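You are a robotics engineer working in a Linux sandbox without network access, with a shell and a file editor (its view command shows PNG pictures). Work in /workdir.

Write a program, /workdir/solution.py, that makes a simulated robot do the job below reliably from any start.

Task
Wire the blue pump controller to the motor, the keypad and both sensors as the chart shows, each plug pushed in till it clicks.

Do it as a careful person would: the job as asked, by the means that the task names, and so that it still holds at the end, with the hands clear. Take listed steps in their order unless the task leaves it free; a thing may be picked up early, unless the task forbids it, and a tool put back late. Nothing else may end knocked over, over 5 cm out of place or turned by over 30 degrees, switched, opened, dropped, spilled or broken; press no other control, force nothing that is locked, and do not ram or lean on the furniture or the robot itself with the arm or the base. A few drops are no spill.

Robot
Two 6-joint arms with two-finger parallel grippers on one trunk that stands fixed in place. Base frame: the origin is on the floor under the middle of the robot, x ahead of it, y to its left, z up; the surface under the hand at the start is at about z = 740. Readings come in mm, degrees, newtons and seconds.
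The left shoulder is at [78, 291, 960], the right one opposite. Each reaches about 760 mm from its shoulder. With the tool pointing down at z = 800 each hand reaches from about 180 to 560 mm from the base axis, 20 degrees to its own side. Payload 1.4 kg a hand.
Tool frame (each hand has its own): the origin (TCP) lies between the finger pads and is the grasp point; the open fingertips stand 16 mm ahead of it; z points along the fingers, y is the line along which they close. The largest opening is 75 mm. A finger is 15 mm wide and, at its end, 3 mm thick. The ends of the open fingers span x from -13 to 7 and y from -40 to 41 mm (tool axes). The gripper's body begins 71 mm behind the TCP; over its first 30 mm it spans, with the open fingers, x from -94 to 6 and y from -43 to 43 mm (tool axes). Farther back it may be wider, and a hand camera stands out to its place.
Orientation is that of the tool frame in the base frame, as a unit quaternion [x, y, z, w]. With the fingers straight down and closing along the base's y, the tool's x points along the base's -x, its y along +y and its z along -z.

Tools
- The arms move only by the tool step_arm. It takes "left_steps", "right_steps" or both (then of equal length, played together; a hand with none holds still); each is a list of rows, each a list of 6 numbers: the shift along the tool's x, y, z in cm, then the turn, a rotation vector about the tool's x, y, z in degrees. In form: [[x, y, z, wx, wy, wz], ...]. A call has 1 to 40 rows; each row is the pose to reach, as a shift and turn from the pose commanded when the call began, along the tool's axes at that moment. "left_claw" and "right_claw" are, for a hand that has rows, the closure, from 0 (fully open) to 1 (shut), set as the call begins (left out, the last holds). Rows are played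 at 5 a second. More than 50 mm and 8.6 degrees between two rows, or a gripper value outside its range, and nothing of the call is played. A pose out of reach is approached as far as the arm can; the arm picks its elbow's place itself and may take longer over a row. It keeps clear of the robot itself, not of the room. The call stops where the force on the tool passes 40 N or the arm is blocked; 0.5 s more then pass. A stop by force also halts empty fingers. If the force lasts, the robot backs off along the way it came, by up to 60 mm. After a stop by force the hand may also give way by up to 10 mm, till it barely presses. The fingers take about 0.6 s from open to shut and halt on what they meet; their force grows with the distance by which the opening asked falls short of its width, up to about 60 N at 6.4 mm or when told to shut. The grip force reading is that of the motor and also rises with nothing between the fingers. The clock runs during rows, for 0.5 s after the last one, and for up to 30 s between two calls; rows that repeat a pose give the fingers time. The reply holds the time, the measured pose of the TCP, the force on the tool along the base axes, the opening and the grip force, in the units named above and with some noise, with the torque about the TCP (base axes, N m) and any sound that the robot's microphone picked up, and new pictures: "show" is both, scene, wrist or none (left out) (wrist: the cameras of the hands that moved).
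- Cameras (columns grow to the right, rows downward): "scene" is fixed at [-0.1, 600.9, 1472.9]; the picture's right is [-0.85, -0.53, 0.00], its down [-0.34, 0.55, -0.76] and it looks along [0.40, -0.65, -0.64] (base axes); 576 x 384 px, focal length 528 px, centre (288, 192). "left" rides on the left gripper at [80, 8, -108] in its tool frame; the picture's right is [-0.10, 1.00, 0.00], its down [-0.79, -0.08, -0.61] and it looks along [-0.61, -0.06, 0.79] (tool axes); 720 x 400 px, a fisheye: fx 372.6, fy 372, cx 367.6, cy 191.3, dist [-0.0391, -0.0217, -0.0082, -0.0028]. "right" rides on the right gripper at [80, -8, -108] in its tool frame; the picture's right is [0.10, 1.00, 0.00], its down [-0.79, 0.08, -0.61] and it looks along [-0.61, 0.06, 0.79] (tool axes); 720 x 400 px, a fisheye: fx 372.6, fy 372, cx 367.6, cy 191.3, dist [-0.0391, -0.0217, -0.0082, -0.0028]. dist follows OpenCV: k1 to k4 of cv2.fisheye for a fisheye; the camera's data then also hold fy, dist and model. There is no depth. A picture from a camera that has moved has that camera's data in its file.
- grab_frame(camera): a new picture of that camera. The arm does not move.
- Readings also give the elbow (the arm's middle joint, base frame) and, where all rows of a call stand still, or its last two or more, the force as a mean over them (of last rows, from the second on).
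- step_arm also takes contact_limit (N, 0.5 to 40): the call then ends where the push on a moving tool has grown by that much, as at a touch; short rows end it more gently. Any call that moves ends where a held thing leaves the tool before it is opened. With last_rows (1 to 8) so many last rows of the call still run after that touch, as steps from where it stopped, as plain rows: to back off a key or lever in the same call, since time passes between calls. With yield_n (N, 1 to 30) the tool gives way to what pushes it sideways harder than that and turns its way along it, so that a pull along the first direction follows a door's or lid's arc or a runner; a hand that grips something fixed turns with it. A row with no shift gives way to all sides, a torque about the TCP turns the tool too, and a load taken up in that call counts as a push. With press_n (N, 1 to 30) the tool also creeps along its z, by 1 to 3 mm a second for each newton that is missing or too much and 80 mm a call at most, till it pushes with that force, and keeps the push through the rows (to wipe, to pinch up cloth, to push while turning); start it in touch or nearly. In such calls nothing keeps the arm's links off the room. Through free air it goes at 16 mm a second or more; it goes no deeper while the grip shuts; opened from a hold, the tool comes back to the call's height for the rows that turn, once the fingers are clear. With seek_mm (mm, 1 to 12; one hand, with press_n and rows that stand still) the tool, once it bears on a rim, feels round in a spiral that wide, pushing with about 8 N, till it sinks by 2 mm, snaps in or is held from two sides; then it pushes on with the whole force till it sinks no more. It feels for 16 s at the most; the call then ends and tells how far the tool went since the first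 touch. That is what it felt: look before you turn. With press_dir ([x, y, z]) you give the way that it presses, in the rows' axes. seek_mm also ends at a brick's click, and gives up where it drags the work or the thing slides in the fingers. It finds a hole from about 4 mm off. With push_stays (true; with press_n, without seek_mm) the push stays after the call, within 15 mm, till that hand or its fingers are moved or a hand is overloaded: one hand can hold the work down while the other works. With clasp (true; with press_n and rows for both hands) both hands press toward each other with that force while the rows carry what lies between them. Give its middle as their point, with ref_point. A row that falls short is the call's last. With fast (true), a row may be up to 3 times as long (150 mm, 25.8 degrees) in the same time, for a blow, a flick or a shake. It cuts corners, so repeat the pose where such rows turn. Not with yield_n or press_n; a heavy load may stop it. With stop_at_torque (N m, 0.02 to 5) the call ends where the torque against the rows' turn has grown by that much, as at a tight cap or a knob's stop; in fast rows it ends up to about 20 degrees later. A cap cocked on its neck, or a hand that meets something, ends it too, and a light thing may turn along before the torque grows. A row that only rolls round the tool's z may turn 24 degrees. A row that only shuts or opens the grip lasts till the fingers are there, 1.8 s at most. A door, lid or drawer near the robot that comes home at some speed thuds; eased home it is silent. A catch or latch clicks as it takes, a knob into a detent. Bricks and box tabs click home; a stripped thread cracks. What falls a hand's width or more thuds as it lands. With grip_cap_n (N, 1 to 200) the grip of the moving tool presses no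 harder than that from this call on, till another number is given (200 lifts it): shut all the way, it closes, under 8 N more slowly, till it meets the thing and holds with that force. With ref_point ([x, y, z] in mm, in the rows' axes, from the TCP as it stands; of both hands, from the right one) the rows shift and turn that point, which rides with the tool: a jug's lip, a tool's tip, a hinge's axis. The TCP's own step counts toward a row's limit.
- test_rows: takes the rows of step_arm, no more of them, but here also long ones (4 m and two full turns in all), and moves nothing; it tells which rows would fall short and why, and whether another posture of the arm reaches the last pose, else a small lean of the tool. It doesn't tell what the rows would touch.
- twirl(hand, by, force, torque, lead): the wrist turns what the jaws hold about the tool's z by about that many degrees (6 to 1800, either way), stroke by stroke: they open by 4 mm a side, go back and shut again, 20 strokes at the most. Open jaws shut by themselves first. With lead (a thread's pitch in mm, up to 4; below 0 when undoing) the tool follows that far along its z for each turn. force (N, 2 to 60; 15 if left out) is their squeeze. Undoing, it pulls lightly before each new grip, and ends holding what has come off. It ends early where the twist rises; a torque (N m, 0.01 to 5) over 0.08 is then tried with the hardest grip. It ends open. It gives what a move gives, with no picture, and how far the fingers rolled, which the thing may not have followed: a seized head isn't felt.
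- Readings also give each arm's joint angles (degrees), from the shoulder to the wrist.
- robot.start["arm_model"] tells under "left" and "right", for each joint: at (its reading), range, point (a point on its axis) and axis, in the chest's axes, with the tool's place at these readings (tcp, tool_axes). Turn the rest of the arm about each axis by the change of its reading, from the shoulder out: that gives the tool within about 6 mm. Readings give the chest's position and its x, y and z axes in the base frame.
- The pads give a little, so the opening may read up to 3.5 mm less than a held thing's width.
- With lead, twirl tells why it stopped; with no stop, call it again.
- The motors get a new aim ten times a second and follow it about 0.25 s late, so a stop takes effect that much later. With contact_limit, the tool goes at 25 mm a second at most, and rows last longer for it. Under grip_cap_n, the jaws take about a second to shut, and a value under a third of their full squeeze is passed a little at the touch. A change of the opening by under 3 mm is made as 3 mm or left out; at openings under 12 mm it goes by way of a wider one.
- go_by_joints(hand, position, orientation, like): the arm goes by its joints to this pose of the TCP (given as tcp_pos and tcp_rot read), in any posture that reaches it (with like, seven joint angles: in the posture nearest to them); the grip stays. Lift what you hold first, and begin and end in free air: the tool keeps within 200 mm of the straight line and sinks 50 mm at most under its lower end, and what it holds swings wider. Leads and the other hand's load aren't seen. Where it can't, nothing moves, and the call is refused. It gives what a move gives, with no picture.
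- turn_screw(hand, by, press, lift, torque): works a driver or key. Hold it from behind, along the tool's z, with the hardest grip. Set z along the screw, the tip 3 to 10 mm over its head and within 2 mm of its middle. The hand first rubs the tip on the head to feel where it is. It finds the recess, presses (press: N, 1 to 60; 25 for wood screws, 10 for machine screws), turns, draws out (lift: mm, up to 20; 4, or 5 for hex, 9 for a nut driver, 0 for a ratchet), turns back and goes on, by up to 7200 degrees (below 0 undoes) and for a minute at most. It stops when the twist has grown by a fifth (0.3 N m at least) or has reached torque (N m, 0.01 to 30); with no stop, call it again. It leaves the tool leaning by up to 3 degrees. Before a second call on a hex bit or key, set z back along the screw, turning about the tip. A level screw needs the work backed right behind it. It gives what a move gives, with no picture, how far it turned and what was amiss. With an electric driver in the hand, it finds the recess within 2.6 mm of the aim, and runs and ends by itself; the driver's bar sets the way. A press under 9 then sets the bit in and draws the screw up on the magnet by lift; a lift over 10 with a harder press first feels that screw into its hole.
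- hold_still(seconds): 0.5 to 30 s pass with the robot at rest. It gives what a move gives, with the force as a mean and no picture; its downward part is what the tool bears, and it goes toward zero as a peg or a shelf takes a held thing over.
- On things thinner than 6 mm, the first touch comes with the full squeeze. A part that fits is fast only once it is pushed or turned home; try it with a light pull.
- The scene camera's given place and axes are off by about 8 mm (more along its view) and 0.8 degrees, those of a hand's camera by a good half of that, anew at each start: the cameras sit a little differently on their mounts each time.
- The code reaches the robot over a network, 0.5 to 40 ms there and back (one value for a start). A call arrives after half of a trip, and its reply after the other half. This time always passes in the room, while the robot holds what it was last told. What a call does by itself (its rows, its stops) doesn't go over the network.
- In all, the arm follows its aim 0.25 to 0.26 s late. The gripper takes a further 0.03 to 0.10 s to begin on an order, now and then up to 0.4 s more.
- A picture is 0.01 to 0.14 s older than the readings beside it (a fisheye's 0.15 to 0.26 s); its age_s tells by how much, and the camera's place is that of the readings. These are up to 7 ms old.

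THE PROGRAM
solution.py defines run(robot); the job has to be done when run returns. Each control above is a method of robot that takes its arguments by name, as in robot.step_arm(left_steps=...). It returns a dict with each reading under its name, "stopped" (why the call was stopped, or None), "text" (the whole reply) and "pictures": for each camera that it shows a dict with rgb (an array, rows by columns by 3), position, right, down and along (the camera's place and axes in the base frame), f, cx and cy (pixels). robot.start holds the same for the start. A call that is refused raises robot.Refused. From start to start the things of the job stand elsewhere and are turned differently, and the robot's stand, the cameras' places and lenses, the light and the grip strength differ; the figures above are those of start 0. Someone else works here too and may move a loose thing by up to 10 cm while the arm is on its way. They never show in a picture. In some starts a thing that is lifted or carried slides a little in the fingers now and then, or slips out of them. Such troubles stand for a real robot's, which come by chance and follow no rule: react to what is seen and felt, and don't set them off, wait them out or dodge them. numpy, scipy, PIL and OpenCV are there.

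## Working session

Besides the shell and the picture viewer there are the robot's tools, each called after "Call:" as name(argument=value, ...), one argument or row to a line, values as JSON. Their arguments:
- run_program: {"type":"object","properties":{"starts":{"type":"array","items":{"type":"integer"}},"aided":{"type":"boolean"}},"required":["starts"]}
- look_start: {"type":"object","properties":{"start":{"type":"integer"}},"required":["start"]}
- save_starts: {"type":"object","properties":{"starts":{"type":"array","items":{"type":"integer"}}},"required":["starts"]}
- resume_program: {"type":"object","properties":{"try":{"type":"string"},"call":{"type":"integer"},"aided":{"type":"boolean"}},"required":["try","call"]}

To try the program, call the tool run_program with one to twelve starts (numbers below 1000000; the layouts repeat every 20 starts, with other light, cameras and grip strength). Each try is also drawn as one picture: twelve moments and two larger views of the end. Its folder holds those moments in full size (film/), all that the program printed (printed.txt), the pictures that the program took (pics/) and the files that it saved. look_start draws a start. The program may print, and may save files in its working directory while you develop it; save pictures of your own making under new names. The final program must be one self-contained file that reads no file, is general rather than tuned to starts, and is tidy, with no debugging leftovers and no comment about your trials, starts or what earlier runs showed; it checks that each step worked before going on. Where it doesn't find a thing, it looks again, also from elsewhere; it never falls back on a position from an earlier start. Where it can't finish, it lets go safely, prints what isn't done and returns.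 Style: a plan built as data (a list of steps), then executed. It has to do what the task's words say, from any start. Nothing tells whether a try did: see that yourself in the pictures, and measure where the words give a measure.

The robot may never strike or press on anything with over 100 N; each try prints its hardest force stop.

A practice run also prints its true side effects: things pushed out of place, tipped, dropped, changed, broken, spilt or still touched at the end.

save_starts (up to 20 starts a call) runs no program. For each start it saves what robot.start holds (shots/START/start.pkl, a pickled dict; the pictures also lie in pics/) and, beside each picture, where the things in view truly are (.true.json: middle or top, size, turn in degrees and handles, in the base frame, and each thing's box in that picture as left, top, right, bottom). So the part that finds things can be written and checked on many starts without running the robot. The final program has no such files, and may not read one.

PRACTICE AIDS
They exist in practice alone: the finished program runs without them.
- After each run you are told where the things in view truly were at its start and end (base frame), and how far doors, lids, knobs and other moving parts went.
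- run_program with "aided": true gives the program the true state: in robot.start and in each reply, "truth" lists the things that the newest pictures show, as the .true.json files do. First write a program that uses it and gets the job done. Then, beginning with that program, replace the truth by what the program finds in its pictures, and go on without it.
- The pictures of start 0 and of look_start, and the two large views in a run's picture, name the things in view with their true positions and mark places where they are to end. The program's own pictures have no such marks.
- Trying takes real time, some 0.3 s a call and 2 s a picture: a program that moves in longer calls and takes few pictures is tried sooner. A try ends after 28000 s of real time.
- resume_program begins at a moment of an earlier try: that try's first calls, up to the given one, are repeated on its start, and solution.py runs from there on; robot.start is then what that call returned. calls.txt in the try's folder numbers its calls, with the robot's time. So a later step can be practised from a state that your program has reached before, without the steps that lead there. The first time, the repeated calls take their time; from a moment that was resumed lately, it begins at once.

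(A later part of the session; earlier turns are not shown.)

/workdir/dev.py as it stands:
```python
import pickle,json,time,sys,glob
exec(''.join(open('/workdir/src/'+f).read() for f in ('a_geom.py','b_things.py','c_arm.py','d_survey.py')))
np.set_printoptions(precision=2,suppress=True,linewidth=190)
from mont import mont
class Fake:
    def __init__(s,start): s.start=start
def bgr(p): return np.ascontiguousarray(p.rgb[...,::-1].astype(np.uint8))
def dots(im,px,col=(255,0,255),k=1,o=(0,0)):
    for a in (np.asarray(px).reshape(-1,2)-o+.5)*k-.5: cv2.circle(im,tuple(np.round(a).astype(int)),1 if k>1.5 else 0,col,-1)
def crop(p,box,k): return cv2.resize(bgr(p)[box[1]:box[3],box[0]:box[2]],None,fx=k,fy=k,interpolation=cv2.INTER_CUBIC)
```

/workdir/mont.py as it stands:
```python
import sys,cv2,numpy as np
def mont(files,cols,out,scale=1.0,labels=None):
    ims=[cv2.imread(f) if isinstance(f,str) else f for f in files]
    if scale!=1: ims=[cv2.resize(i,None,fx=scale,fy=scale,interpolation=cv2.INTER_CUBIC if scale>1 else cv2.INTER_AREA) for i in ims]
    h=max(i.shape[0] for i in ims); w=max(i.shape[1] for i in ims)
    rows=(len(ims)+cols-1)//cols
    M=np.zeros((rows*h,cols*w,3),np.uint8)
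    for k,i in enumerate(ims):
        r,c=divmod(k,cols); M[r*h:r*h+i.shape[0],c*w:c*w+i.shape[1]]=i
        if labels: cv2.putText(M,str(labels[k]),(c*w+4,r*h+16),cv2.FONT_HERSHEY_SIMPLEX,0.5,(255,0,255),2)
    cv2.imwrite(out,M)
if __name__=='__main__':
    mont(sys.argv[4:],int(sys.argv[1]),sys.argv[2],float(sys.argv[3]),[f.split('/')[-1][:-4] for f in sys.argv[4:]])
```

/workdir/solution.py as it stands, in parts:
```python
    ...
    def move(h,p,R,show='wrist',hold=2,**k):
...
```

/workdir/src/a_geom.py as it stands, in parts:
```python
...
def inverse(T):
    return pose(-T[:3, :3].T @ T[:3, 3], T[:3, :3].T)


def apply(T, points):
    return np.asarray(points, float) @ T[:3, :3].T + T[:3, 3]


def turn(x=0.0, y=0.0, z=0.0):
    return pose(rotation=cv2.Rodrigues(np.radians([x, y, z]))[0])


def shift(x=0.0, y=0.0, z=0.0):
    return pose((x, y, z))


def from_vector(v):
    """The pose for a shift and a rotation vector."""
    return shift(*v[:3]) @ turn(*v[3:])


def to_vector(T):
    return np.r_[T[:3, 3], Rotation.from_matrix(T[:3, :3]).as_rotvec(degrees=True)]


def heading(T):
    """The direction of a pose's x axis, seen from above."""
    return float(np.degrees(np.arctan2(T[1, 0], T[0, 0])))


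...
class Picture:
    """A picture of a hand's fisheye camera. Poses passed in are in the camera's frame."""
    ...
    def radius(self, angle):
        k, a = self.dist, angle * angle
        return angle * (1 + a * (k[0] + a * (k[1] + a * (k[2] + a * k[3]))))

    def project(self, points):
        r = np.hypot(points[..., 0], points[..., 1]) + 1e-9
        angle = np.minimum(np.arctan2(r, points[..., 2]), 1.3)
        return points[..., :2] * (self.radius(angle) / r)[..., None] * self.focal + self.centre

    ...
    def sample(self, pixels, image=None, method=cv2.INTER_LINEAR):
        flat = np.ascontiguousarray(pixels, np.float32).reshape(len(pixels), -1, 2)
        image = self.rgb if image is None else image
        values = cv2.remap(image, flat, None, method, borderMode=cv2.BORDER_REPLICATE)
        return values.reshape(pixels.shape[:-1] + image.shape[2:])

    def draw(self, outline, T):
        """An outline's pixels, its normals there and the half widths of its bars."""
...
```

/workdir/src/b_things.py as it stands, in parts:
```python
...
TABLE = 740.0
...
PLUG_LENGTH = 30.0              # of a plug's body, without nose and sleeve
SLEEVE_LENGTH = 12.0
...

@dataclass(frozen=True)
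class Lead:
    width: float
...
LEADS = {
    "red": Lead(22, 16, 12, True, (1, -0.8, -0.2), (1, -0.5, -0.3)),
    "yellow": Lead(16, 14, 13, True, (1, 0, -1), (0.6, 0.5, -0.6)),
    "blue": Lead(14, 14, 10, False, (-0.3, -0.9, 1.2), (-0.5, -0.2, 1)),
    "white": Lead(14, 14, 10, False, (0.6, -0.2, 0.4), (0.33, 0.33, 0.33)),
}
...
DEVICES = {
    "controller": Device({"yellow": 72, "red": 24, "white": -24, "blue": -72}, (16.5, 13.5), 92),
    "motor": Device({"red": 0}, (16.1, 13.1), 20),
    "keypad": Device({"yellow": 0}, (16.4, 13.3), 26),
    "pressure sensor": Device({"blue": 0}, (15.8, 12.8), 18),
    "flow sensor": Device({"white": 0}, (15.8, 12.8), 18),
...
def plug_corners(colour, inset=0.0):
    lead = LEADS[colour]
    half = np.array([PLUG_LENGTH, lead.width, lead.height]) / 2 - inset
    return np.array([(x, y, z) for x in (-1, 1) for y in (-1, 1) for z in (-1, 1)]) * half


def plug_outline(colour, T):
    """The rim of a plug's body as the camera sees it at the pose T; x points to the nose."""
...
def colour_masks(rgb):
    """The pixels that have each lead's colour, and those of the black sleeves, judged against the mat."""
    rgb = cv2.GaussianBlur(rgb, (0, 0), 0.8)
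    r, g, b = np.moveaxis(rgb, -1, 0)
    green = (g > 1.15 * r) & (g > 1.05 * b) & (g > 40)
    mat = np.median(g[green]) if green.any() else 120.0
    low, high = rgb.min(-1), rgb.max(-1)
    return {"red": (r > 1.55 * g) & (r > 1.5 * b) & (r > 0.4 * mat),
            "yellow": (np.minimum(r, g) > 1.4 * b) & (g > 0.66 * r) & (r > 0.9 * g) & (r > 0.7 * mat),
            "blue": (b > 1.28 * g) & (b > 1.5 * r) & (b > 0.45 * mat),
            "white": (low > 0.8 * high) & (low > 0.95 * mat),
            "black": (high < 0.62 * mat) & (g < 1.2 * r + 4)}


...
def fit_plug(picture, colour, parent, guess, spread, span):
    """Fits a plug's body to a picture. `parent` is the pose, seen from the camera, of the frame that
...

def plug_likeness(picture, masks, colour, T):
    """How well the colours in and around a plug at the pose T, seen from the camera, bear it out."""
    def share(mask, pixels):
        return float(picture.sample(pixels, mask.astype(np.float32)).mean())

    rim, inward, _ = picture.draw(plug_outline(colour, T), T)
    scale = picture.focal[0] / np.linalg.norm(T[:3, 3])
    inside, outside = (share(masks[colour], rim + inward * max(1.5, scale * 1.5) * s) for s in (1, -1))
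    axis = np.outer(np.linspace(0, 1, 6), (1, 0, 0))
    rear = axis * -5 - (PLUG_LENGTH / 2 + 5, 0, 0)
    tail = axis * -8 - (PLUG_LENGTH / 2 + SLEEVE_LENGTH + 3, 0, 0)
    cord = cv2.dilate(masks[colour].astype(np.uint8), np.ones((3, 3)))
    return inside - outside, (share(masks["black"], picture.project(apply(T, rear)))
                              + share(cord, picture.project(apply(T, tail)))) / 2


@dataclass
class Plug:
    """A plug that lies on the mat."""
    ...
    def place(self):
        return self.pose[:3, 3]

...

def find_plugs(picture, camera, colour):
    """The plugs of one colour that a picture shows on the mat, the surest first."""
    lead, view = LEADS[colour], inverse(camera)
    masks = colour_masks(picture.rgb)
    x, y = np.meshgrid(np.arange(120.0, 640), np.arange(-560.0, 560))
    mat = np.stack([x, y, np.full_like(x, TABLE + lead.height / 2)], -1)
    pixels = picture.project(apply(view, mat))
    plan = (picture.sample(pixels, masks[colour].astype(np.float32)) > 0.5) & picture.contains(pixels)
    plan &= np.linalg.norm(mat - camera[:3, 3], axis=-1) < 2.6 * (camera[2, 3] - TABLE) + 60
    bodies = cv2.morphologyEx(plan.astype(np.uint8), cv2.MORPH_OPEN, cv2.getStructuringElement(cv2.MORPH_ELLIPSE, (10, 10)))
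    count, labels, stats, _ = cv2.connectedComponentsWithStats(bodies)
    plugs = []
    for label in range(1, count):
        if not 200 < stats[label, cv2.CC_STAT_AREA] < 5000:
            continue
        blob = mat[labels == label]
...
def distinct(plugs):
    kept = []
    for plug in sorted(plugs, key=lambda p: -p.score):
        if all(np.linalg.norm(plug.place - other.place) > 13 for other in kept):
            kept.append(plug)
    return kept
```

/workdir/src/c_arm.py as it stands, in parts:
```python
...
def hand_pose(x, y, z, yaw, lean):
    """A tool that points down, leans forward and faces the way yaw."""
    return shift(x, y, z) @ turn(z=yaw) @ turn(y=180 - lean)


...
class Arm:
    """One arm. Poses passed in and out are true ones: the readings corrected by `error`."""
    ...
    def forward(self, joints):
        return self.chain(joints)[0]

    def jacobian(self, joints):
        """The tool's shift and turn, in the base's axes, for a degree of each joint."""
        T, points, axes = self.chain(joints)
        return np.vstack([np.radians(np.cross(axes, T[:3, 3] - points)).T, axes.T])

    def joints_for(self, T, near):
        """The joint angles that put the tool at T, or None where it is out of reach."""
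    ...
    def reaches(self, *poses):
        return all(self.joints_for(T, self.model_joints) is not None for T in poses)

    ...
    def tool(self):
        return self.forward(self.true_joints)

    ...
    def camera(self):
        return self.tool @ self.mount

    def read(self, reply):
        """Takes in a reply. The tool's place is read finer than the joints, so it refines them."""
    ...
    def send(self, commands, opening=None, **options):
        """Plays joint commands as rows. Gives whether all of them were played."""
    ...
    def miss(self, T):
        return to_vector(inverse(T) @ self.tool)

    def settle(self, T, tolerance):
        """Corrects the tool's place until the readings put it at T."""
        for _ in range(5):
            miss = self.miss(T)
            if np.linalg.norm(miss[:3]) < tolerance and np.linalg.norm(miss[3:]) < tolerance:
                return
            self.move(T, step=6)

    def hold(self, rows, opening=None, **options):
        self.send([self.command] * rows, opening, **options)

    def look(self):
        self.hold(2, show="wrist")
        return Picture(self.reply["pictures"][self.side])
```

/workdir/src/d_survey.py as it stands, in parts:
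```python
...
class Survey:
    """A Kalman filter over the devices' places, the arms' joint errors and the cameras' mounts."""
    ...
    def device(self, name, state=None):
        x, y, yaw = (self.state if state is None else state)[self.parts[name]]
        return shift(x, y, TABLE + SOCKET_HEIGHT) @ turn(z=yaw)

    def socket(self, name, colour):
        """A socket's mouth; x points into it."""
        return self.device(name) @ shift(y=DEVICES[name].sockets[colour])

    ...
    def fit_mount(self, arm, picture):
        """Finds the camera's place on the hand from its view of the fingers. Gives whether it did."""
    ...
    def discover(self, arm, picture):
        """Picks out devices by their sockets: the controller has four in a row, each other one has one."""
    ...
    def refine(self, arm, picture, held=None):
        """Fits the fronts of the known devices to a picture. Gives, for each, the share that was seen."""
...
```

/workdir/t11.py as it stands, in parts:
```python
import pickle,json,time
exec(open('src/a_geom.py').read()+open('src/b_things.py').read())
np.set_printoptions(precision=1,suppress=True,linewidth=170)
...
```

View /workdir/tmp/a.png

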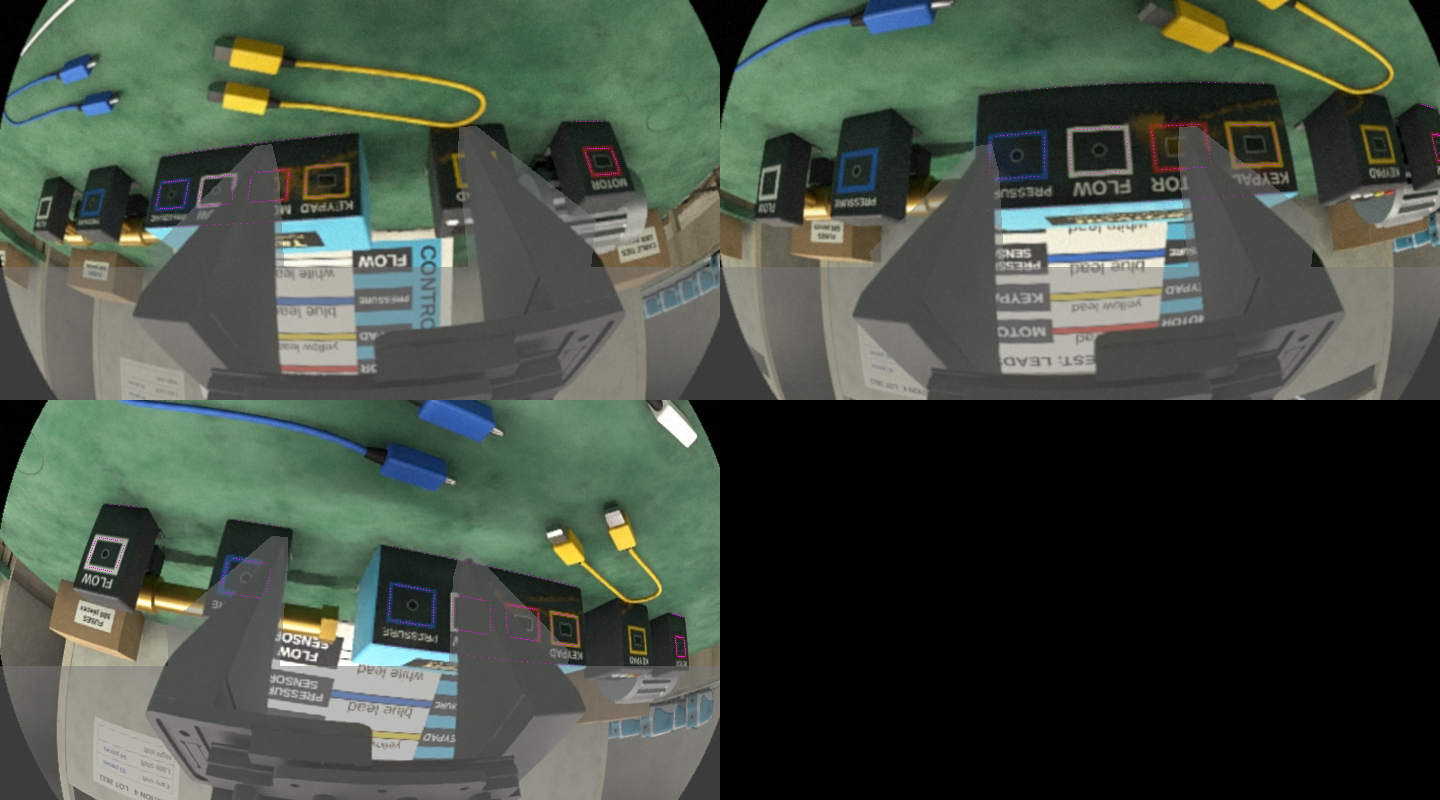

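```bash
cd /workdir && python3 - <<'E'
s=open('src/b_things.py').read()
a=s.index('def plug_likeness'); b=s.index('@dataclass\nclass Plug')
s=s[:a]+'''def plug_likeness(picture, masks, colour, T):
    """How well the colours bear out a plug at the pose T, seen from the camera: its body, and its tail."""
    def share(mask, pixels):
        return float(picture.sample(pixels, mask).mean())

    rim, inward, _ = picture.draw(plug_outline(colour, T), T)
    margin = 1.5 * max(1, picture.focal[0] / np.linalg.norm(T[:3, 3]))
    inside, outside = (share(masks[colour], rim + inward * margin * s) for s in (1, -1))
    axis = np.outer(np.linspace(0, 1, 6), (1, 0, 0))
    sleeve = picture.project(apply(T, axis * -5 - (PLUG_LENGTH / 2 + 5, 0, 0)))
    cord = picture.project(apply(T, axis * -8 - (PLUG_LENGTH / 2 + SLEEVE_LENGTH + 3, 0, 0)))
    near_cord = np.max([picture.sample(cord + offset, masks[colour]) for offset in ((-1, 0), (1, 0), (0, -1), (0, 1))], 0)
    return inside - outside, (share(masks["black"], sleeve) + float(near_cord.mean())) / 2


'''+s[b:]
s=s.replace('''    return {"red": (r > 1.55 * g) & (r > 1.5 * b) & (r > 0.4 * mat),
            "yellow": (np.minimum(r, g) > 1.4 * b) & (g > 0.66 * r) & (r > 0.9 * g) & (r > 0.7 * mat),
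            "blue": (b > 1.28 * g) & (b > 1.5 * r) & (b > 0.45 * mat),
            "white": (low > 0.8 * high) & (low > 0.95 * mat),
            "black": (high < 0.62 * mat) & (g < 1.2 * r + 4)}
''','''    masks = {"red": (r > 1.55 * g) & (r > 1.5 * b) & (r > 0.4 * mat),
             "yellow": (np.minimum(r, g) > 1.4 * b) & (g > 0.66 * r) & (r > 0.9 * g) & (r > 0.7 * mat),
             "blue": (b > 1.28 * g) & (b > 1.5 * r) & (b > 0.45 * mat),
             "white": (low > 0.8 * high) & (low > 0.95 * mat),
             "black": (high < 0.62 * mat) & (g < 1.2 * r + 4)}
    return {name: mask.astype(np.float32) for name, mask in masks.items()}
''')
s=s.replace('def find_plugs(picture, camera, colour):','def find_plugs(picture, camera, colour, front):')
s=s.replace('"""The plugs of one colour that a picture shows on the mat, the surest first."""','"""The plugs of one colour that a picture shows on the mat short of x = front, the surest first."""')
s=s.replace('np.arange(120.0, 640)','np.arange(120.0, front)').replace('masks[colour].astype(np.float32)) > 0.5','masks[colour]) > 0.5')
open('src/b_things.py','w').write(s)
E
cat > src/e_job.py <<'E'


# ---------------------------------------------------------------- the work

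LEAN = 35.0                     # of the hand, while it holds a plug level
GRIP_HEIGHT = 18.0              # of the tool over the mat, as it takes a plug
GRIP_BACK = 8.0                 # of the tool behind the middle of the plug's body
TRAVEL = TABLE + 130


def level(T):
    return shift(*T[:3, 3]) @ turn(z=heading(T))


class Job:
    def __init__(self, robot):
        self.robot = robot
        self.arms = {side: Arm(robot, side) for side in ("left", "right")}
        self.survey = Survey(list(self.arms.values()))

    @property
    def front(self):
        return self.survey.device("controller")[0, 3]

    def park(self, arm):
        arm.move(hand_pose(290, arm.sign * 380, 960, 0, 10), opening=FULL_OPENING)

    def calibrate(self, arm):
        assert self.survey.fit_mount(arm, Picture(self.robot.start["pictures"][arm.side]))
        for y in (120, 220):
            picture = arm.move(hand_pose(390, arm.sign * y, 890, 0, 33), look=True)
            self.survey.discover(arm, picture)
            print(self.survey.refine(arm, picture))
        middle = self.survey.device("controller")[1, 3]
        for back, y, z, yaw, lean in ((90, 250, 835, 0, 35), (80, 130, 850, -45, 25), (90, 40, 830, 0, 38), (100, 20, 850, 30, 25)):
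            T = hand_pose(self.front - back, middle + arm.sign * y, z, arm.sign * yaw, lean)
            if arm.reaches(T):
                picture = arm.move(T, look=True)
                if len(self.survey.found) < len(DEVICES):
                    self.survey.discover(arm, picture)
                print(self.survey.refine(arm, picture))

    def find(self, arm, colour):
        plugs = []
        for x, y in ((420, 130), (300, 130), (400, 0), (280, 0), (400, 280), (280, 280)):
            picture = arm.move(hand_pose(x, arm.sign * y, 920, 0, 8), look=True)
            self.survey.refine(arm, picture)
            plugs = distinct(plugs + find_plugs(picture, arm.camera, colour, self.front))
            if len(plugs) == 2:
                break
        print([(p.place, heading(p.pose), p.score) for p in plugs])
        return plugs

    def grasp_pose(self, plug):
        return shift(z=TABLE + GRIP_HEIGHT - plug.place[2]) @ level(plug.pose) @ hand_pose(-GRIP_BACK, 0, 0, 0, LEAN)

    def pick(self, arm, plug):
        colour, lead = plug.colour, LEADS[plug.colour]
        for back, up in ((25, 45), (6, 16)):
            grasp = self.grasp_pose(plug)
            hover = shift(*(level(plug.pose)[:3, :3] @ (-back, 0, up))) @ grasp
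            picture = arm.move(hover, opening=lead.width + 24, look=True)
            self.survey.refine(arm, picture)
            T, share = fit_plug(picture, colour, inverse(arm.camera), plug.pose, (6, 6, 2, 2, 2, 8), 20)
            print("hover", share, to_vector(inverse(plug.pose) @ T), T[:3, 3], heading(T), arm.miss(hover))
            plug = Plug(colour, T, share)
        grasp = self.grasp_pose(plug)
        arm.move(shift(z=3) @ grasp, step=8)
        print("miss", arm.miss(shift(z=3) @ grasp))
        arm.move(grasp, step=6)
        print("miss", arm.miss(grasp))
        arm.settle(grasp, 0.8)
        print("miss", arm.miss(grasp))
        arm.look()
        arm.hold(5, opening=0, show="wrist")
        print("shut", arm.opening, arm.reply[f"{arm.side}_finger_force"], arm.miss(grasp))
        grip = inverse(arm.tool) @ plug.pose
        picture = arm.move(shift(z=60) @ grasp, step=15, look=True)
        fitted, share = fit_plug(picture, colour, inverse(arm.mount), grip, (2.5, 2, 2.5, 1, 4, 3), 10)
        print("grip", share, to_vector(inverse(grip) @ fitted), arm.opening)
        return fitted

    def insert(self, arm, colour, device, grip):
        lead = LEADS[colour]

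        def target(gap):
            return self.survey.socket(device, colour) @ shift(x=-PLUG_LENGTH / 2 - lead.nose - gap) @ inverse(grip)

        for gap, up in ((60, 35), (30, 12), (12, 0)):
            picture = arm.move(shift(z=up) @ target(gap), look=True, step=30 if gap > 50 else 10)
            held = apply(grip, plug_corners(colour, -4))
            before = arm.tool
            print(self.survey.refine(arm, picture, held), arm.tool[:3, 3] - before[:3, 3])
            fitted, share = fit_plug(picture, colour, inverse(arm.mount), grip, (2, 1, 2, 1, 3, 2), 6)
            print("grip", share, to_vector(inverse(grip) @ fitted), arm.opening)
            grip = fitted
        for gap in (6, 3):
            arm.move(target(gap), step=4)
            print("miss", to_vector(inverse(target(0) @ grip) @ arm.tool @ grip))
        self.experiment(arm, target, grip)

    def experiment(self, arm, target, grip):
        for gap in np.arange(0, -61, -4):
            joints = arm.joints_for(target(gap), arm.true_joints)
            if gap == 0:
                lag = arm.command - arm.joints
            played = arm.send([joints - arm.error + lag] * 4, show="wrist" if gap % 12 == 0 else "none")
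            print(gap, to_vector(inverse(target(0) @ grip) @ arm.tool @ grip), arm.force, arm.reply[f"{arm.side}_moment"], arm.command - arm.joints, arm.reply["stopped"])
            print("   ", [line for line in arm.reply["text"].split("\n") if not line.startswith(("left_", "right_", "chest", "t:"))], sorted(k for k in arm.reply if not k.startswith(("left_", "right_"))))
            if not played or np.linalg.norm(arm.force) > 34:
                break
        arm.move(arm.tool, step=4)
        arm.hold(5, opening=40, show="both")
        arm.move(shift(-30, 0, 40) @ arm.tool, look=True)


def run(robot):
    job = Job(robot)
    left, right = job.arms.values()
    job.park(right)
    job.calibrate(left)
    plugs = job.find(left, "yellow")
    plug = max(plugs, key=lambda p: p.place[0])
    grip = job.pick(left, plug)
    job.insert(left, "yellow", "keypad", grip)
E
cat > src/z_dev.py <<'E'


# ---- development only
import pickle as _pickle, os as _os, traceback as _tb
np.set_printoptions(precision=2, suppress=True, linewidth=200)
_REPLAY = None


class _Logged:
    def __init__(self, robot):
        self._robot, self.Refused = robot, robot.Refused
        self._old = _pickle.load(open(_REPLAY[0], "rb"))[:_REPLAY[1] + 1] if _REPLAY else [("start", {}, robot.start)]
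        self.log = [self._old[0]]
        self.start = self._old[0][2]

    def __getattr__(self, name):
        def call(**k):
            n = len(self.log)
            reply = self._old[n][2] if n < len(self._old) else getattr(self._robot, name)(**k)
            self.log.append((name, k, reply))
            return reply
        return call


_run = run


def run(robot):
    global print
    logged = _Logged(robot)
    import builtins
    out = open("out.txt", "w")
    def print(*a):
        builtins.print(f"[{len(logged.log) - 1}]", *a, file=out, flush=True)
    try:
        _run(logged)
    except Exception:
        print(_tb.format_exc())
    _pickle.dump(logged.log, open("log.pkl", "wb"))
E
cat > build.sh <<'E'
#!/bin/bash
# build.sh [final | log.pkl ncalls]
cd /workdir
if [ "$1" = final ]; then cat src/[a-y]_*.py > solution.py
else cat src/[a-z]_*.py > solution.py
 if [ -n "$1" ]; then sed -i "s|^_REPLAY = None|_REPLAY = ('/workdir/runs/$1/log.pkl', $2)|" solution.py; fi
fi
python3 -c "import ast;ast.parse(open('solution.py').read())"
E
chmod +x build.sh; ./build.sh
```

```text
(no output)
```

Call:
run_program(
  starts=[1],
  aided=true,
)

```text
start 1: the program ran to its end; ended at 59 s after 21 calls; force stops 0; side effects: none; picture: runs/006_start1/film.png
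truly, at the start (base frame, mm): red lead middle [257.0, 322.0, 741.0]; red plug middle [309.0, 200.0, 748.0], turned -147.0 degrees; red plug middle [346.0, 224.0, 748.0], turned -147.0 degrees; yellow lead middle [498.0, 180.0, 743.0]; yellow plug middle [436.0, 94.0, 747.0], turned 151.0 degrees; yellow plug middle [474.0, 72.0, 747.0], turned 151.0 degrees; blue lead middle [406.0, -157.0, 743.0]; blue plug middle [398.0, -50.0, 747.0], turned -7.0 degrees; blue plug middle [442.0, -56.0, 747.0], turned -7.0 degrees; white lead middle [320.0, -84.0, 742.0]; white plug middle [293.0, 45.0, 747.0], turned 2.0 degrees; white plug middle [337.0, 47.0, 747.0], turned 2.0 degrees
truly, at the end (base frame, mm): red lead middle [257.0, 322.0, 741.0]; red plug middle [309.0, 200.0, 748.0], turned -147.0 degrees; red plug middle [346.0, 224.0, 748.0], turned -147.0 degrees; yellow lead middle [500.0, 179.0, 743.0]; yellow plug middle [436.0, 94.0, 747.0], turned 151.0 degrees; yellow plug middle [488.0, 67.0, 747.0], turned 159.0 degrees; blue lead middle [406.0, -157.0, 743.0]; blue plug middle [398.0, -50.0, 747.0], turned -7.0 degrees; blue plug middle [442.0, -56.0, 747.0], turned -7.0 degrees; white lead middle [320.0, -84.0, 742.0]; white plug middle [293.0, 45.0, 747.0], turned 2.0 degrees; white plug middle [337.0, 47.0, 747.0], turned 2.0 degrees; wiring chart middle [859.0, 36.0, 873.0], turned -96.0 degrees
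```

```bash
cd /workdir/runs/006_start1 && cat out.txt; cat printed.txt; tail -8 calls.txt; ls pics | grep png | tr '\n' ' '
```

```text
[2] {'controller': 1.0, 'keypad': 0.9259259259259259, 'motor': 1.0, 'pressure sensor': 1.0}
[3] {'controller': 1.0, 'keypad': 0.9259259259259259, 'motor': 1.0, 'pressure sensor': 0.5882352941176471}
[4] {'controller': 0.8760330578512396, 'keypad': 0.8947368421052632, 'motor': 1.0}
[5] {'controller': 0.9543568464730291, 'keypad': 0.9807692307692307}
[6] {'controller': 1.0, 'keypad': 0.9259259259259259, 'motor': 0.8076923076923077, 'pressure sensor': 1.0}
[7] {'controller': 1.0, 'pressure sensor': 1.0}
[8] [(array([438.69,  95.33, 748.88]), -120.89024324871518, 2.367803654145627), (array([476.66,  74.19, 748.76]), -121.79301534752628, 2.276448572675387)]
[10] hover 0.9041095890410958 [ 2.63  0.04 -2.81 -3.    1.33  3.23] [475.27  71.66 746.21] -118.54131071585206 [-1.42 -0.18 -0.48  0.03 -0.22 -0.06]
[11] hover 0.9142857142857143 [0.41 1.13 0.68 0.36 0.87 0.15] [476.1  70.8 746.9] -118.40032938400456 [ 3.88  4.63 -9.63 -1.2   1.24  0.41]
[12] miss [-6.7   6.5  -9.05 -1.07  1.37  1.17]
[13] miss [ -7.21   6.29 -11.32  -0.99   1.47   1.15]
[18] miss [-2.06  2.03 -4.48 -0.29  1.26  0.4 ]
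[20] shut 0.0 42.5 [-2.01  1.72 -4.32 -0.2   1.23  0.44]
[20] Traceback (most recent call last):
  File "solution.py", line 915, in run
    _run(logged)
    ~~~~^^^^^^^^
  File "solution.py", line 878, in run
    grip = job.pick(left, plug)
  File "solution.py", line 832, in pick
    picture = arm.move(shift(z=60) @ grasp, step=15, look=True)
  File "solution.py", line 575, in move
    if not self.send(commands[first:first + 40], opening, show=show):
           ~~~~~~~~~^^^^^^^^^^^^^^^^^^^^^^^^^^^^^^^^^^^^^^^^^^^^^^^^
  File "solution.py", line 548, in send
    self.read(self.robot.step_arm(**{f"{self.side}_steps": rows}, **options))
              ~~~~~~~~~~~~~~~~~~~^^^^^^^^^^^^^^^^^^^^^^^^^^^^^^^^^^^^^^^^^^^
  File "solution.py", line 898, in call
    reply = self._old[n][2] if n < len(self._old) else getattr(self._robot, name)(**k)
                                                       ~~~~~~~~~~~~~~~~~~~~~~~~~~^^^^^
    return self._answer()
           ~~~~~~~~~~~~^^
Refused: row 2 steps farther than a row can; nothing moved

13 48.9 s step_arm
14 50.4 s step_arm
15 52.0 s step_arm
16 53.5 s step_arm
17 55.0 s step_arm
18 56.4 s step_arm
19 57.3 s step_arm
20 59.0 s step_arm
000_left.png 000_right.png 000_scene.png 002_left.png 004_left.png 005_left.png 007_left.png 009_left.png 011_left.png 012_left.png 016_left.png 017_left.png 027_left.png 028_left.png 
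```

View /workdir/runs/006_start1/film.png

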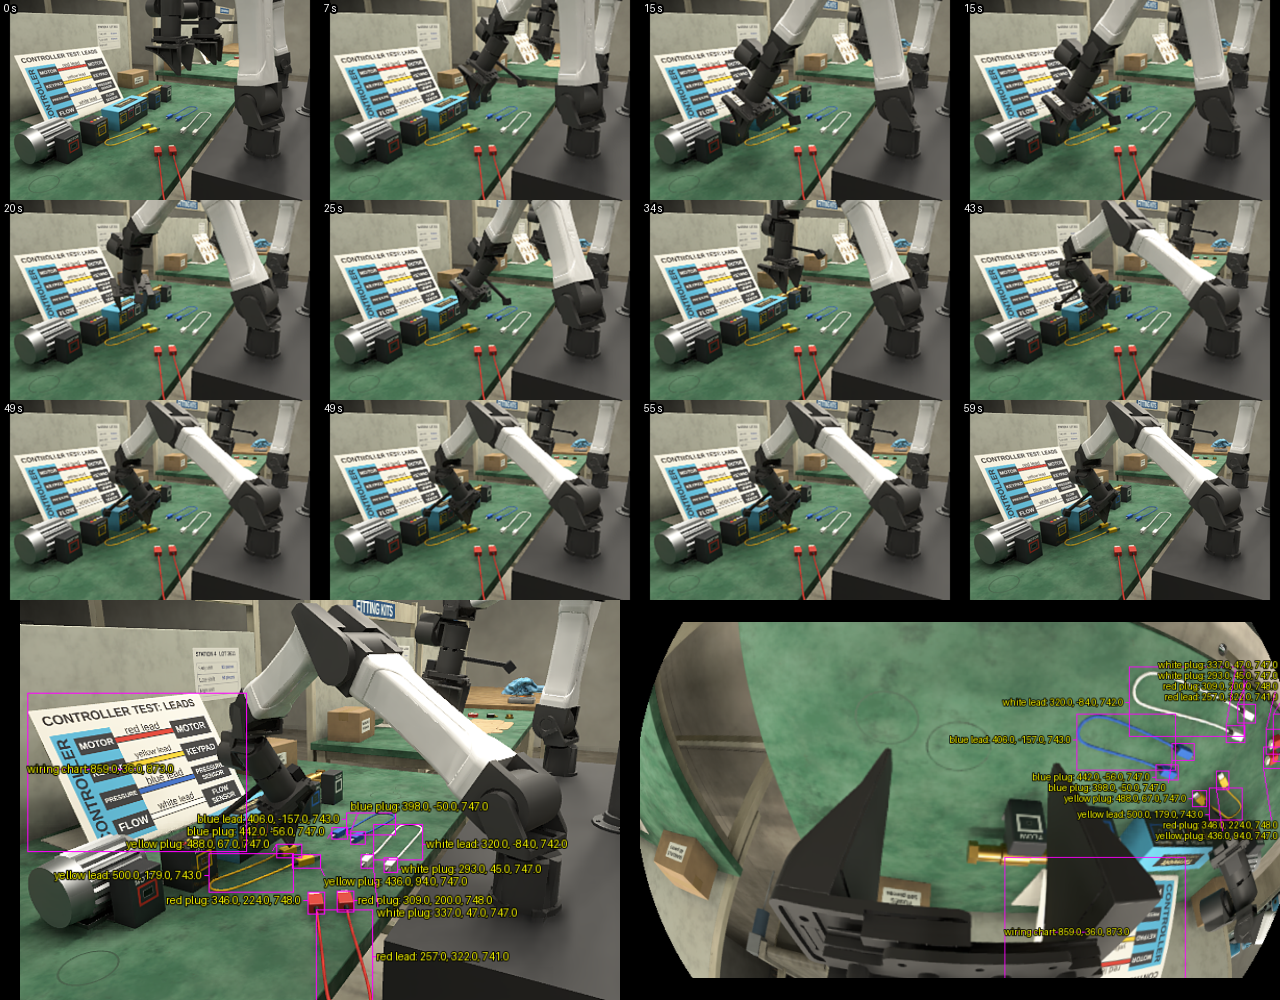

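```bash
cd /workdir && ls runs/006_start1/film; python3 - <<'E'
from mont import mont
import glob,cv2
f=sorted(glob.glob('runs/006_start1/film/*.png'))
print(cv2.imread(f[2]).shape)
mont([f[2],f[8]]+['runs/006_start1/pics/%s_left.png'%k for k in('016','017','027','028')],2,'tmp/a.png')
E
```

```text
00_0s.png
01_7s.png
02_15s.png
03_15s.png
04_20s.png
05_25s.png
06_34s.png
07_43s.png
08_49s.png
09_49s.png
10_55s.png
11_59s.png
(400, 640, 3)
```

View /workdir/tmp/a.png

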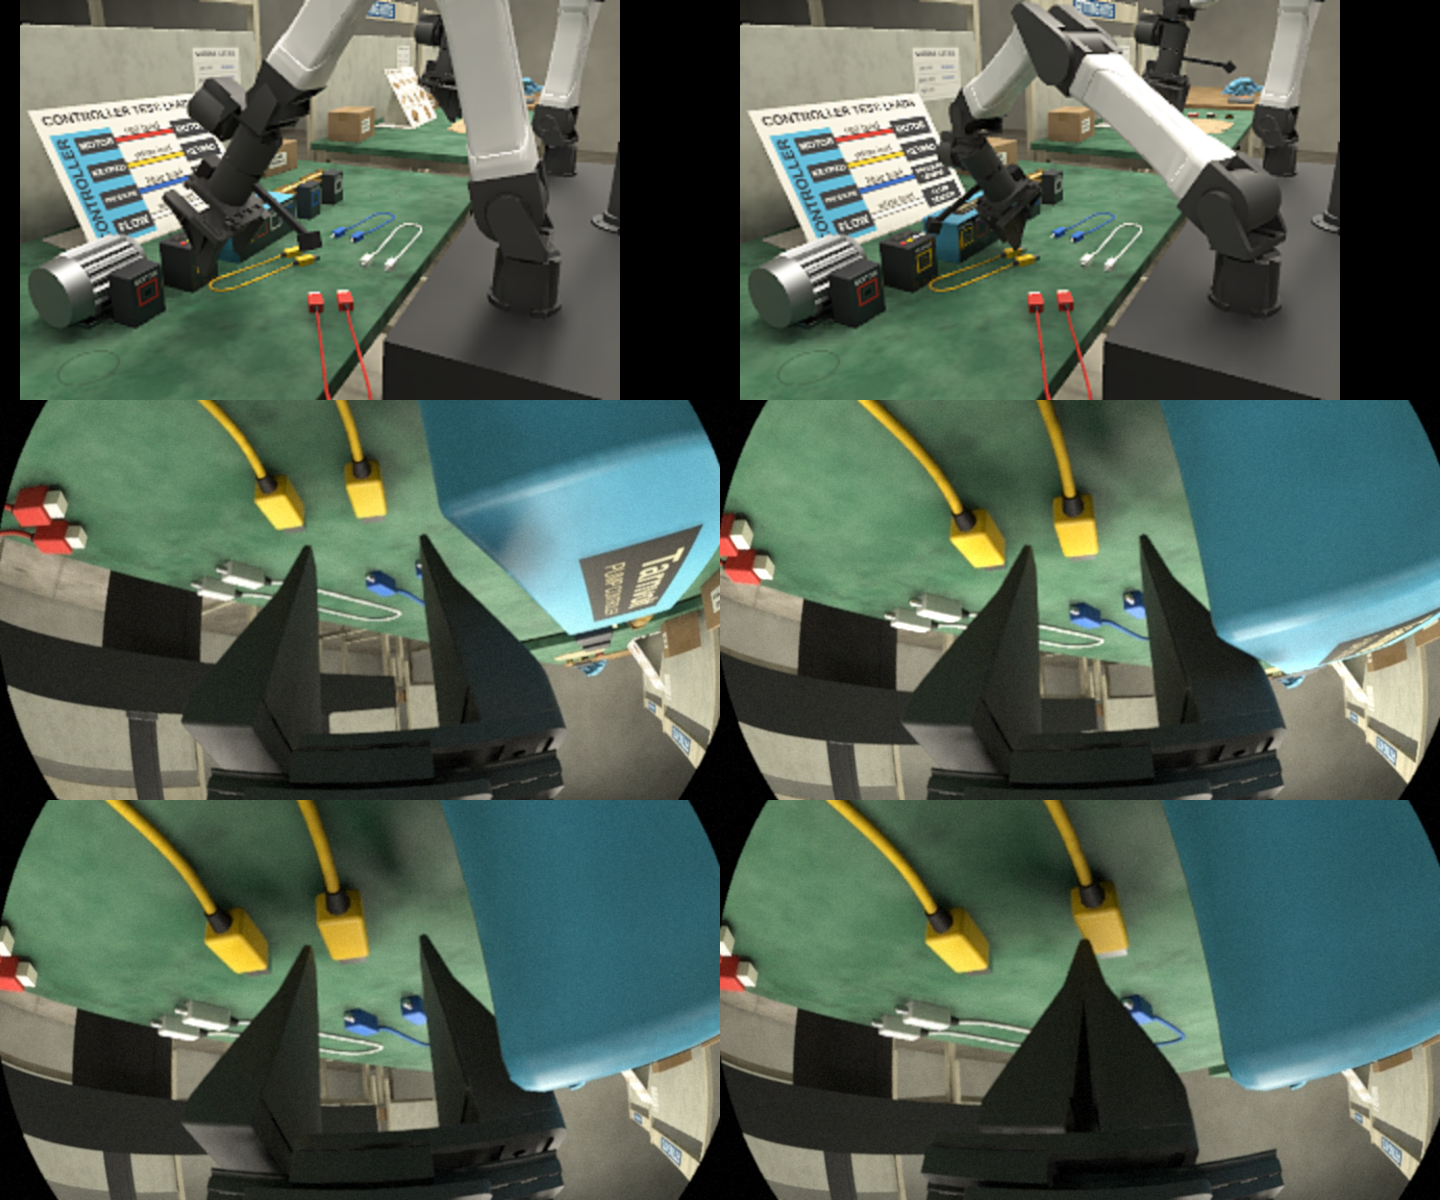

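```bash
cd /workdir && cat >> dev.py <<'E'
def ray(p,uv):
    m=(np.asarray(uv,float)-p.centre)/p.focal; d=np.linalg.norm(m,axis=-1)+1e-9
    t=np.linspace(0,1.3,600); t=np.interp(d,p.radius(t),t)
    return np.concatenate([m*(np.sin(t)/d)[...,None],np.cos(t)[...,None]],-1)
def rebuild(run,upto=None,disc=3):
    """Runs the estimator over a log; yields (i, arm, picture, survey, reply)."""
    L=pickle.load(open(f'/workdir/runs/{run}/log.pkl','rb')); f=Fake(L[0][2])
    arms={h:Arm(f,h) for h in('left','right')}; S=Survey(list(arms.values())); n={'left':0,'right':0}
    for h,a in arms.items(): S.fit_mount(a,Picture(f.start['pictures'][h]))
    for i,(name,k,r) in enumerate(L[1:upto],1):
        if 'left_tcp_pos' not in r: continue
        h='left' if 'left_steps' in k else 'right'; a=arms[h]; a.read(r); p=None
        if h in r['pictures']:
            p=Picture(r['pictures'][h]); n[h]+=1
            if n[h]<=disc and len(S.found)<5: S.discover(a,p)
            S.refine(a,p)
        yield i,a,p,S,r
E
cat > t14.py <<'E'
exec(open('dev.py').read())
ims=[]
for i,a,p,S,r in rebuild('006_start1'):
    if i>=10: print(i,apply(inverse(S.device('controller')),a.camera[:3,3]),a.force,r['left_moment'])
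    if i==8:
        for s in(-1,1):
            x,z=np.meshgrid(np.arange(20,-100,-.2),np.arange(-90,25,.2)); P=np.stack([x,0*x+s*a.opening/2,z],-1)
            im=p.sample(p.project(apply(inverse(a.mount),P)))[...,::-1]; im=(255*(im.clip(0)/255)**.5).astype(np.uint8).copy()
            im[::50]=(255,0,255); im[:,::50]=(255,0,255); ims.append(im)
    if i in(3,4):
        for ax in (0,):
            y,z=np.meshgrid(np.arange(400,-120,-.5),np.arange(90,-50,-.5)); P=np.stack([0*y,y,z],-1)
            im=p.sample(p.project(apply(inverse(a.camera)@S.device('controller'),P)))[...,::-1].astype(np.uint8).copy(); im[::40,::2]=(255,0,255); im[::2,::40]=(255,0,255); cv2.imwrite(f'tmp/f{i}.png',im)
mont(ims,2,'tmp/a.png'); mont(['tmp/a.png','tmp/f3.png','tmp/f4.png'],1,'tmp/b.png')
E
python3 t14.py; python3 -c "
import cv2,numpy as np
a,b,c=[cv2.imread('/workdir/tmp/'+n+'.png') for n in('a','f3','f4')]
cv2.imwrite('/workdir/tmp/b.png',np.vstack([np.pad(i,((0,0),(0,1200-i.shape[1]),(0,0))) for i in(a,b,c)]))"
```

```text
10 [ 20.15 149.16  62.45] [-1.03 -0.05  0.32] [0.02, 0.0, -0.01]
11 [  9.31 140.66  41.11] [2.52 0.84 3.18] [0.2, -0.21, 0.05]
12 [  5.33 125.16  34.02] [-1.5 -0.3  6. ] [0.74, -0.36, 0.01]
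13 [  5.62 125.91  33.37] [-1.7 -1.2 11.2] [1.47, -0.85, 0.14]
14 [  5.56 126.26  32.5 ] [-3.9 -3.3 15.1] [2.07, -1.23, 0.18]
15 [  5.4  126.44  31.76] [-3.4 -3.  18.5] [2.66, -1.56, 0.28]
16 [  5.41 126.68  30.93] [-4.8 -4.2 23. ] [3.25, -1.88, 0.32]
17 [  3.73 127.54  28.76] [-5.1 -5.5 27.1] [3.81, -2.16, 0.35]
18 [  2.4  128.22  24.23] [-6.1 -5.9 28.3] [4.04, -2.38, 0.4]
19 [  2.4  128.22  24.23] [-5.83 -5.7  28.77] [3.97, -2.36, 0.42]
20 [  2.29 128.23  24.02] [-6.23 -5.22 28.6 ] [3.95, -2.33, 0.38]
```

View /workdir/tmp/b.png

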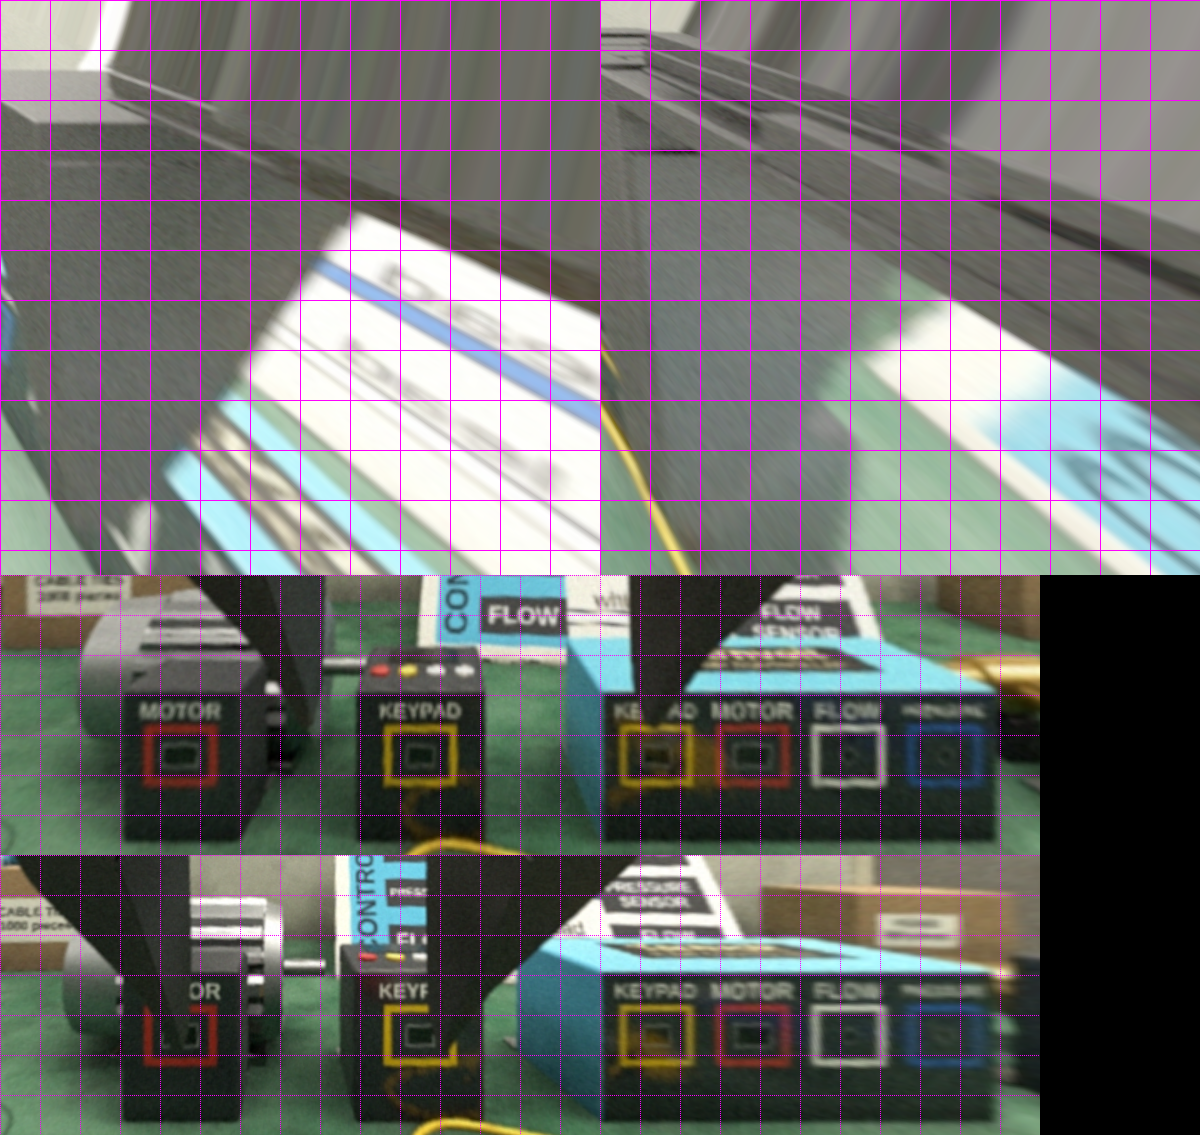

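```bash
cd /workdir && cat > t15.py <<'E'
exec(open('dev.py').read())
L=pickle.load(open(f'runs/{sys.argv[1]}/log.pkl','rb')); f=Fake(L[0][2]); h=sys.argv[3] if len(sys.argv)>3 else 'left'; a=Arm(f,h); cmd=a.forward(a.command)
for i,(n,k,r) in enumerate(L[1:],1):
    if h+'_steps' not in k: continue
    a.read(r); cmd=cmd@from_vector(np.array(k[h+'_steps'][-1])*(10,10,10,1,1,1)); qc=a.joints_for(cmd,a.joints)
    Jm=a.jacobian(a.joints); Jm[:3]*=180/np.pi/1000
    if i>=int(sys.argv[2]): print(i,'lag',qc-a.joints,'tau',-Jm.T@np.r_[a.force,r[h+'_moment']], 'K',-Jm.T@np.r_[a.force,r[h+'_moment']]/np.radians(qc-a.joints))
E
python3 t15.py 006_start1 2
```

```text
2 lag [ 0.17  0.27  0.79 -0.95  0.27 -0.42] tau [-0.    0.21  0.17  0.02 -0.01  0.01] K [-0.11 44.69 12.67 -1.06 -2.27 -0.85]
3 lag [-0.32 -0.52  0.41 -0.48 -0.47 -0.24] tau [-0.07  0.03  0.36  0.27  0.06 -0.04] K [ 11.8   -2.98  50.62 -31.91  -7.71   8.77]
4 lag [-0.3   0.45 -0.47 -0.4  -0.48 -0.57] tau [-0.06 -0.09 -0.4  -0.25  0.03  0.  ] K [ 10.68 -11.54  48.55  35.8   -3.03  -0.34]
5 lag [ 0.14  0.53 -0.51  0.28 -0.17 -0.4 ] tau [-0.07  0.   -0.28 -0.2   0.03 -0.04] K [-28.56   0.15  31.84 -40.89  -9.61   5.37]
6 lag [ 0.2   0.68 -0.43  0.35  0.41  0.19] tau [ 0.15 -0.06 -0.17 -0.1  -0.07  0.02] K [ 42.67  -5.04  22.66 -16.94  -9.92   6.  ]
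7 lag [ 0.04  0.52 -0.46  0.2  -0.21  0.11] tau [ 0.14 -0.25 -0.5  -0.31 -0.03  0.05] K [201.2  -27.35  62.5  -88.6    7.22  23.46]
8 lag [-0.07 -0.1  -0.81  0.55 -0.18 -0.34] tau [-0.07 -0.27 -0.34 -0.16  0.05  0.  ] K [ 52.22 160.17  24.03 -16.35 -15.3   -0.5 ]
9 lag [-0.13  0.68 -0.37  0.23 -0.21 -0.39] tau [ 0.11 -0.01 -0.15 -0.16 -0.1  -0.04] K [-46.05  -0.77  22.79 -39.8   26.44   6.3 ]
10 lag [-0.13  0.68 -0.36  0.24 -0.21 -0.39] tau [-0.23 -0.01 -0.21 -0.24  0.05 -0.04] K [103.    -1.1   33.21 -57.22 -12.09   5.21]
11 lag [ 0.78 -0.05  0.93 -0.13 -1.42  0.44] tau [ 0.94  1.95  1.51  0.58 -0.33  0.09] K [   69.4  -2080.72    92.61  -257.54    13.34    12.1 ]
12 lag [ 0.25  2.12  1.27 -0.22 -2.56  0.11] tau [-0.45  2.55  1.02 -0.3  -0.35 -0.07] K [-105.83   69.09   45.78   76.53    7.92  -33.8 ]
13 lag [-0.64  3.68  1.82 -0.73 -3.81 -0.49] tau [-0.75  5.14  2.44 -0.12 -0.76 -0.1 ] K [66.93 79.99 76.52  9.67 11.48 12.11]
14 lag [-1.04  5.13  2.44 -1.1  -4.96 -0.72] tau [-2.08  6.81  3.04 -0.33 -0.79 -0.14] K [115.03  76.07  71.36  17.36   9.16  11.31]
15 lag [-1.43  6.48  3.06 -1.48 -6.11 -0.95] tau [-1.75  8.51  4.01 -0.19 -1.34 -0.2 ] K [70.12 75.26 75.15  7.55 12.53 12.26]
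16 lag [-1.79  7.63  3.88 -1.95 -7.26 -1.27] tau [-2.52 10.48  4.82 -0.37 -1.49 -0.26] K [80.65 78.65 71.22 10.98 11.72 11.83]
17 lag [-2.14  8.85  4.06 -2.1  -8.42 -1.6 ] tau [-3.1  12.38  5.81 -0.34 -1.66 -0.3 ] K [82.98 80.12 82.05  9.35 11.29 10.64]
18 lag [-2.47  9.63  4.03 -2.03 -9.58 -1.92] tau [-3.42 12.82  5.85 -0.47 -1.76 -0.36] K [79.47 76.3  83.33 13.27 10.54 10.69]
19 lag [-2.47  9.63  4.03 -2.03 -9.58 -1.92] tau [-3.26 13.08  6.02 -0.43 -1.71 -0.36] K [75.68 77.81 85.74 12.07 10.21 10.74]
20 lag [-2.46  9.59  4.05 -2.14 -9.58 -1.82] tau [-3.18 12.86  5.78 -0.59 -1.74 -0.37] K [73.98 76.85 81.62 15.73 10.42 11.63]
```

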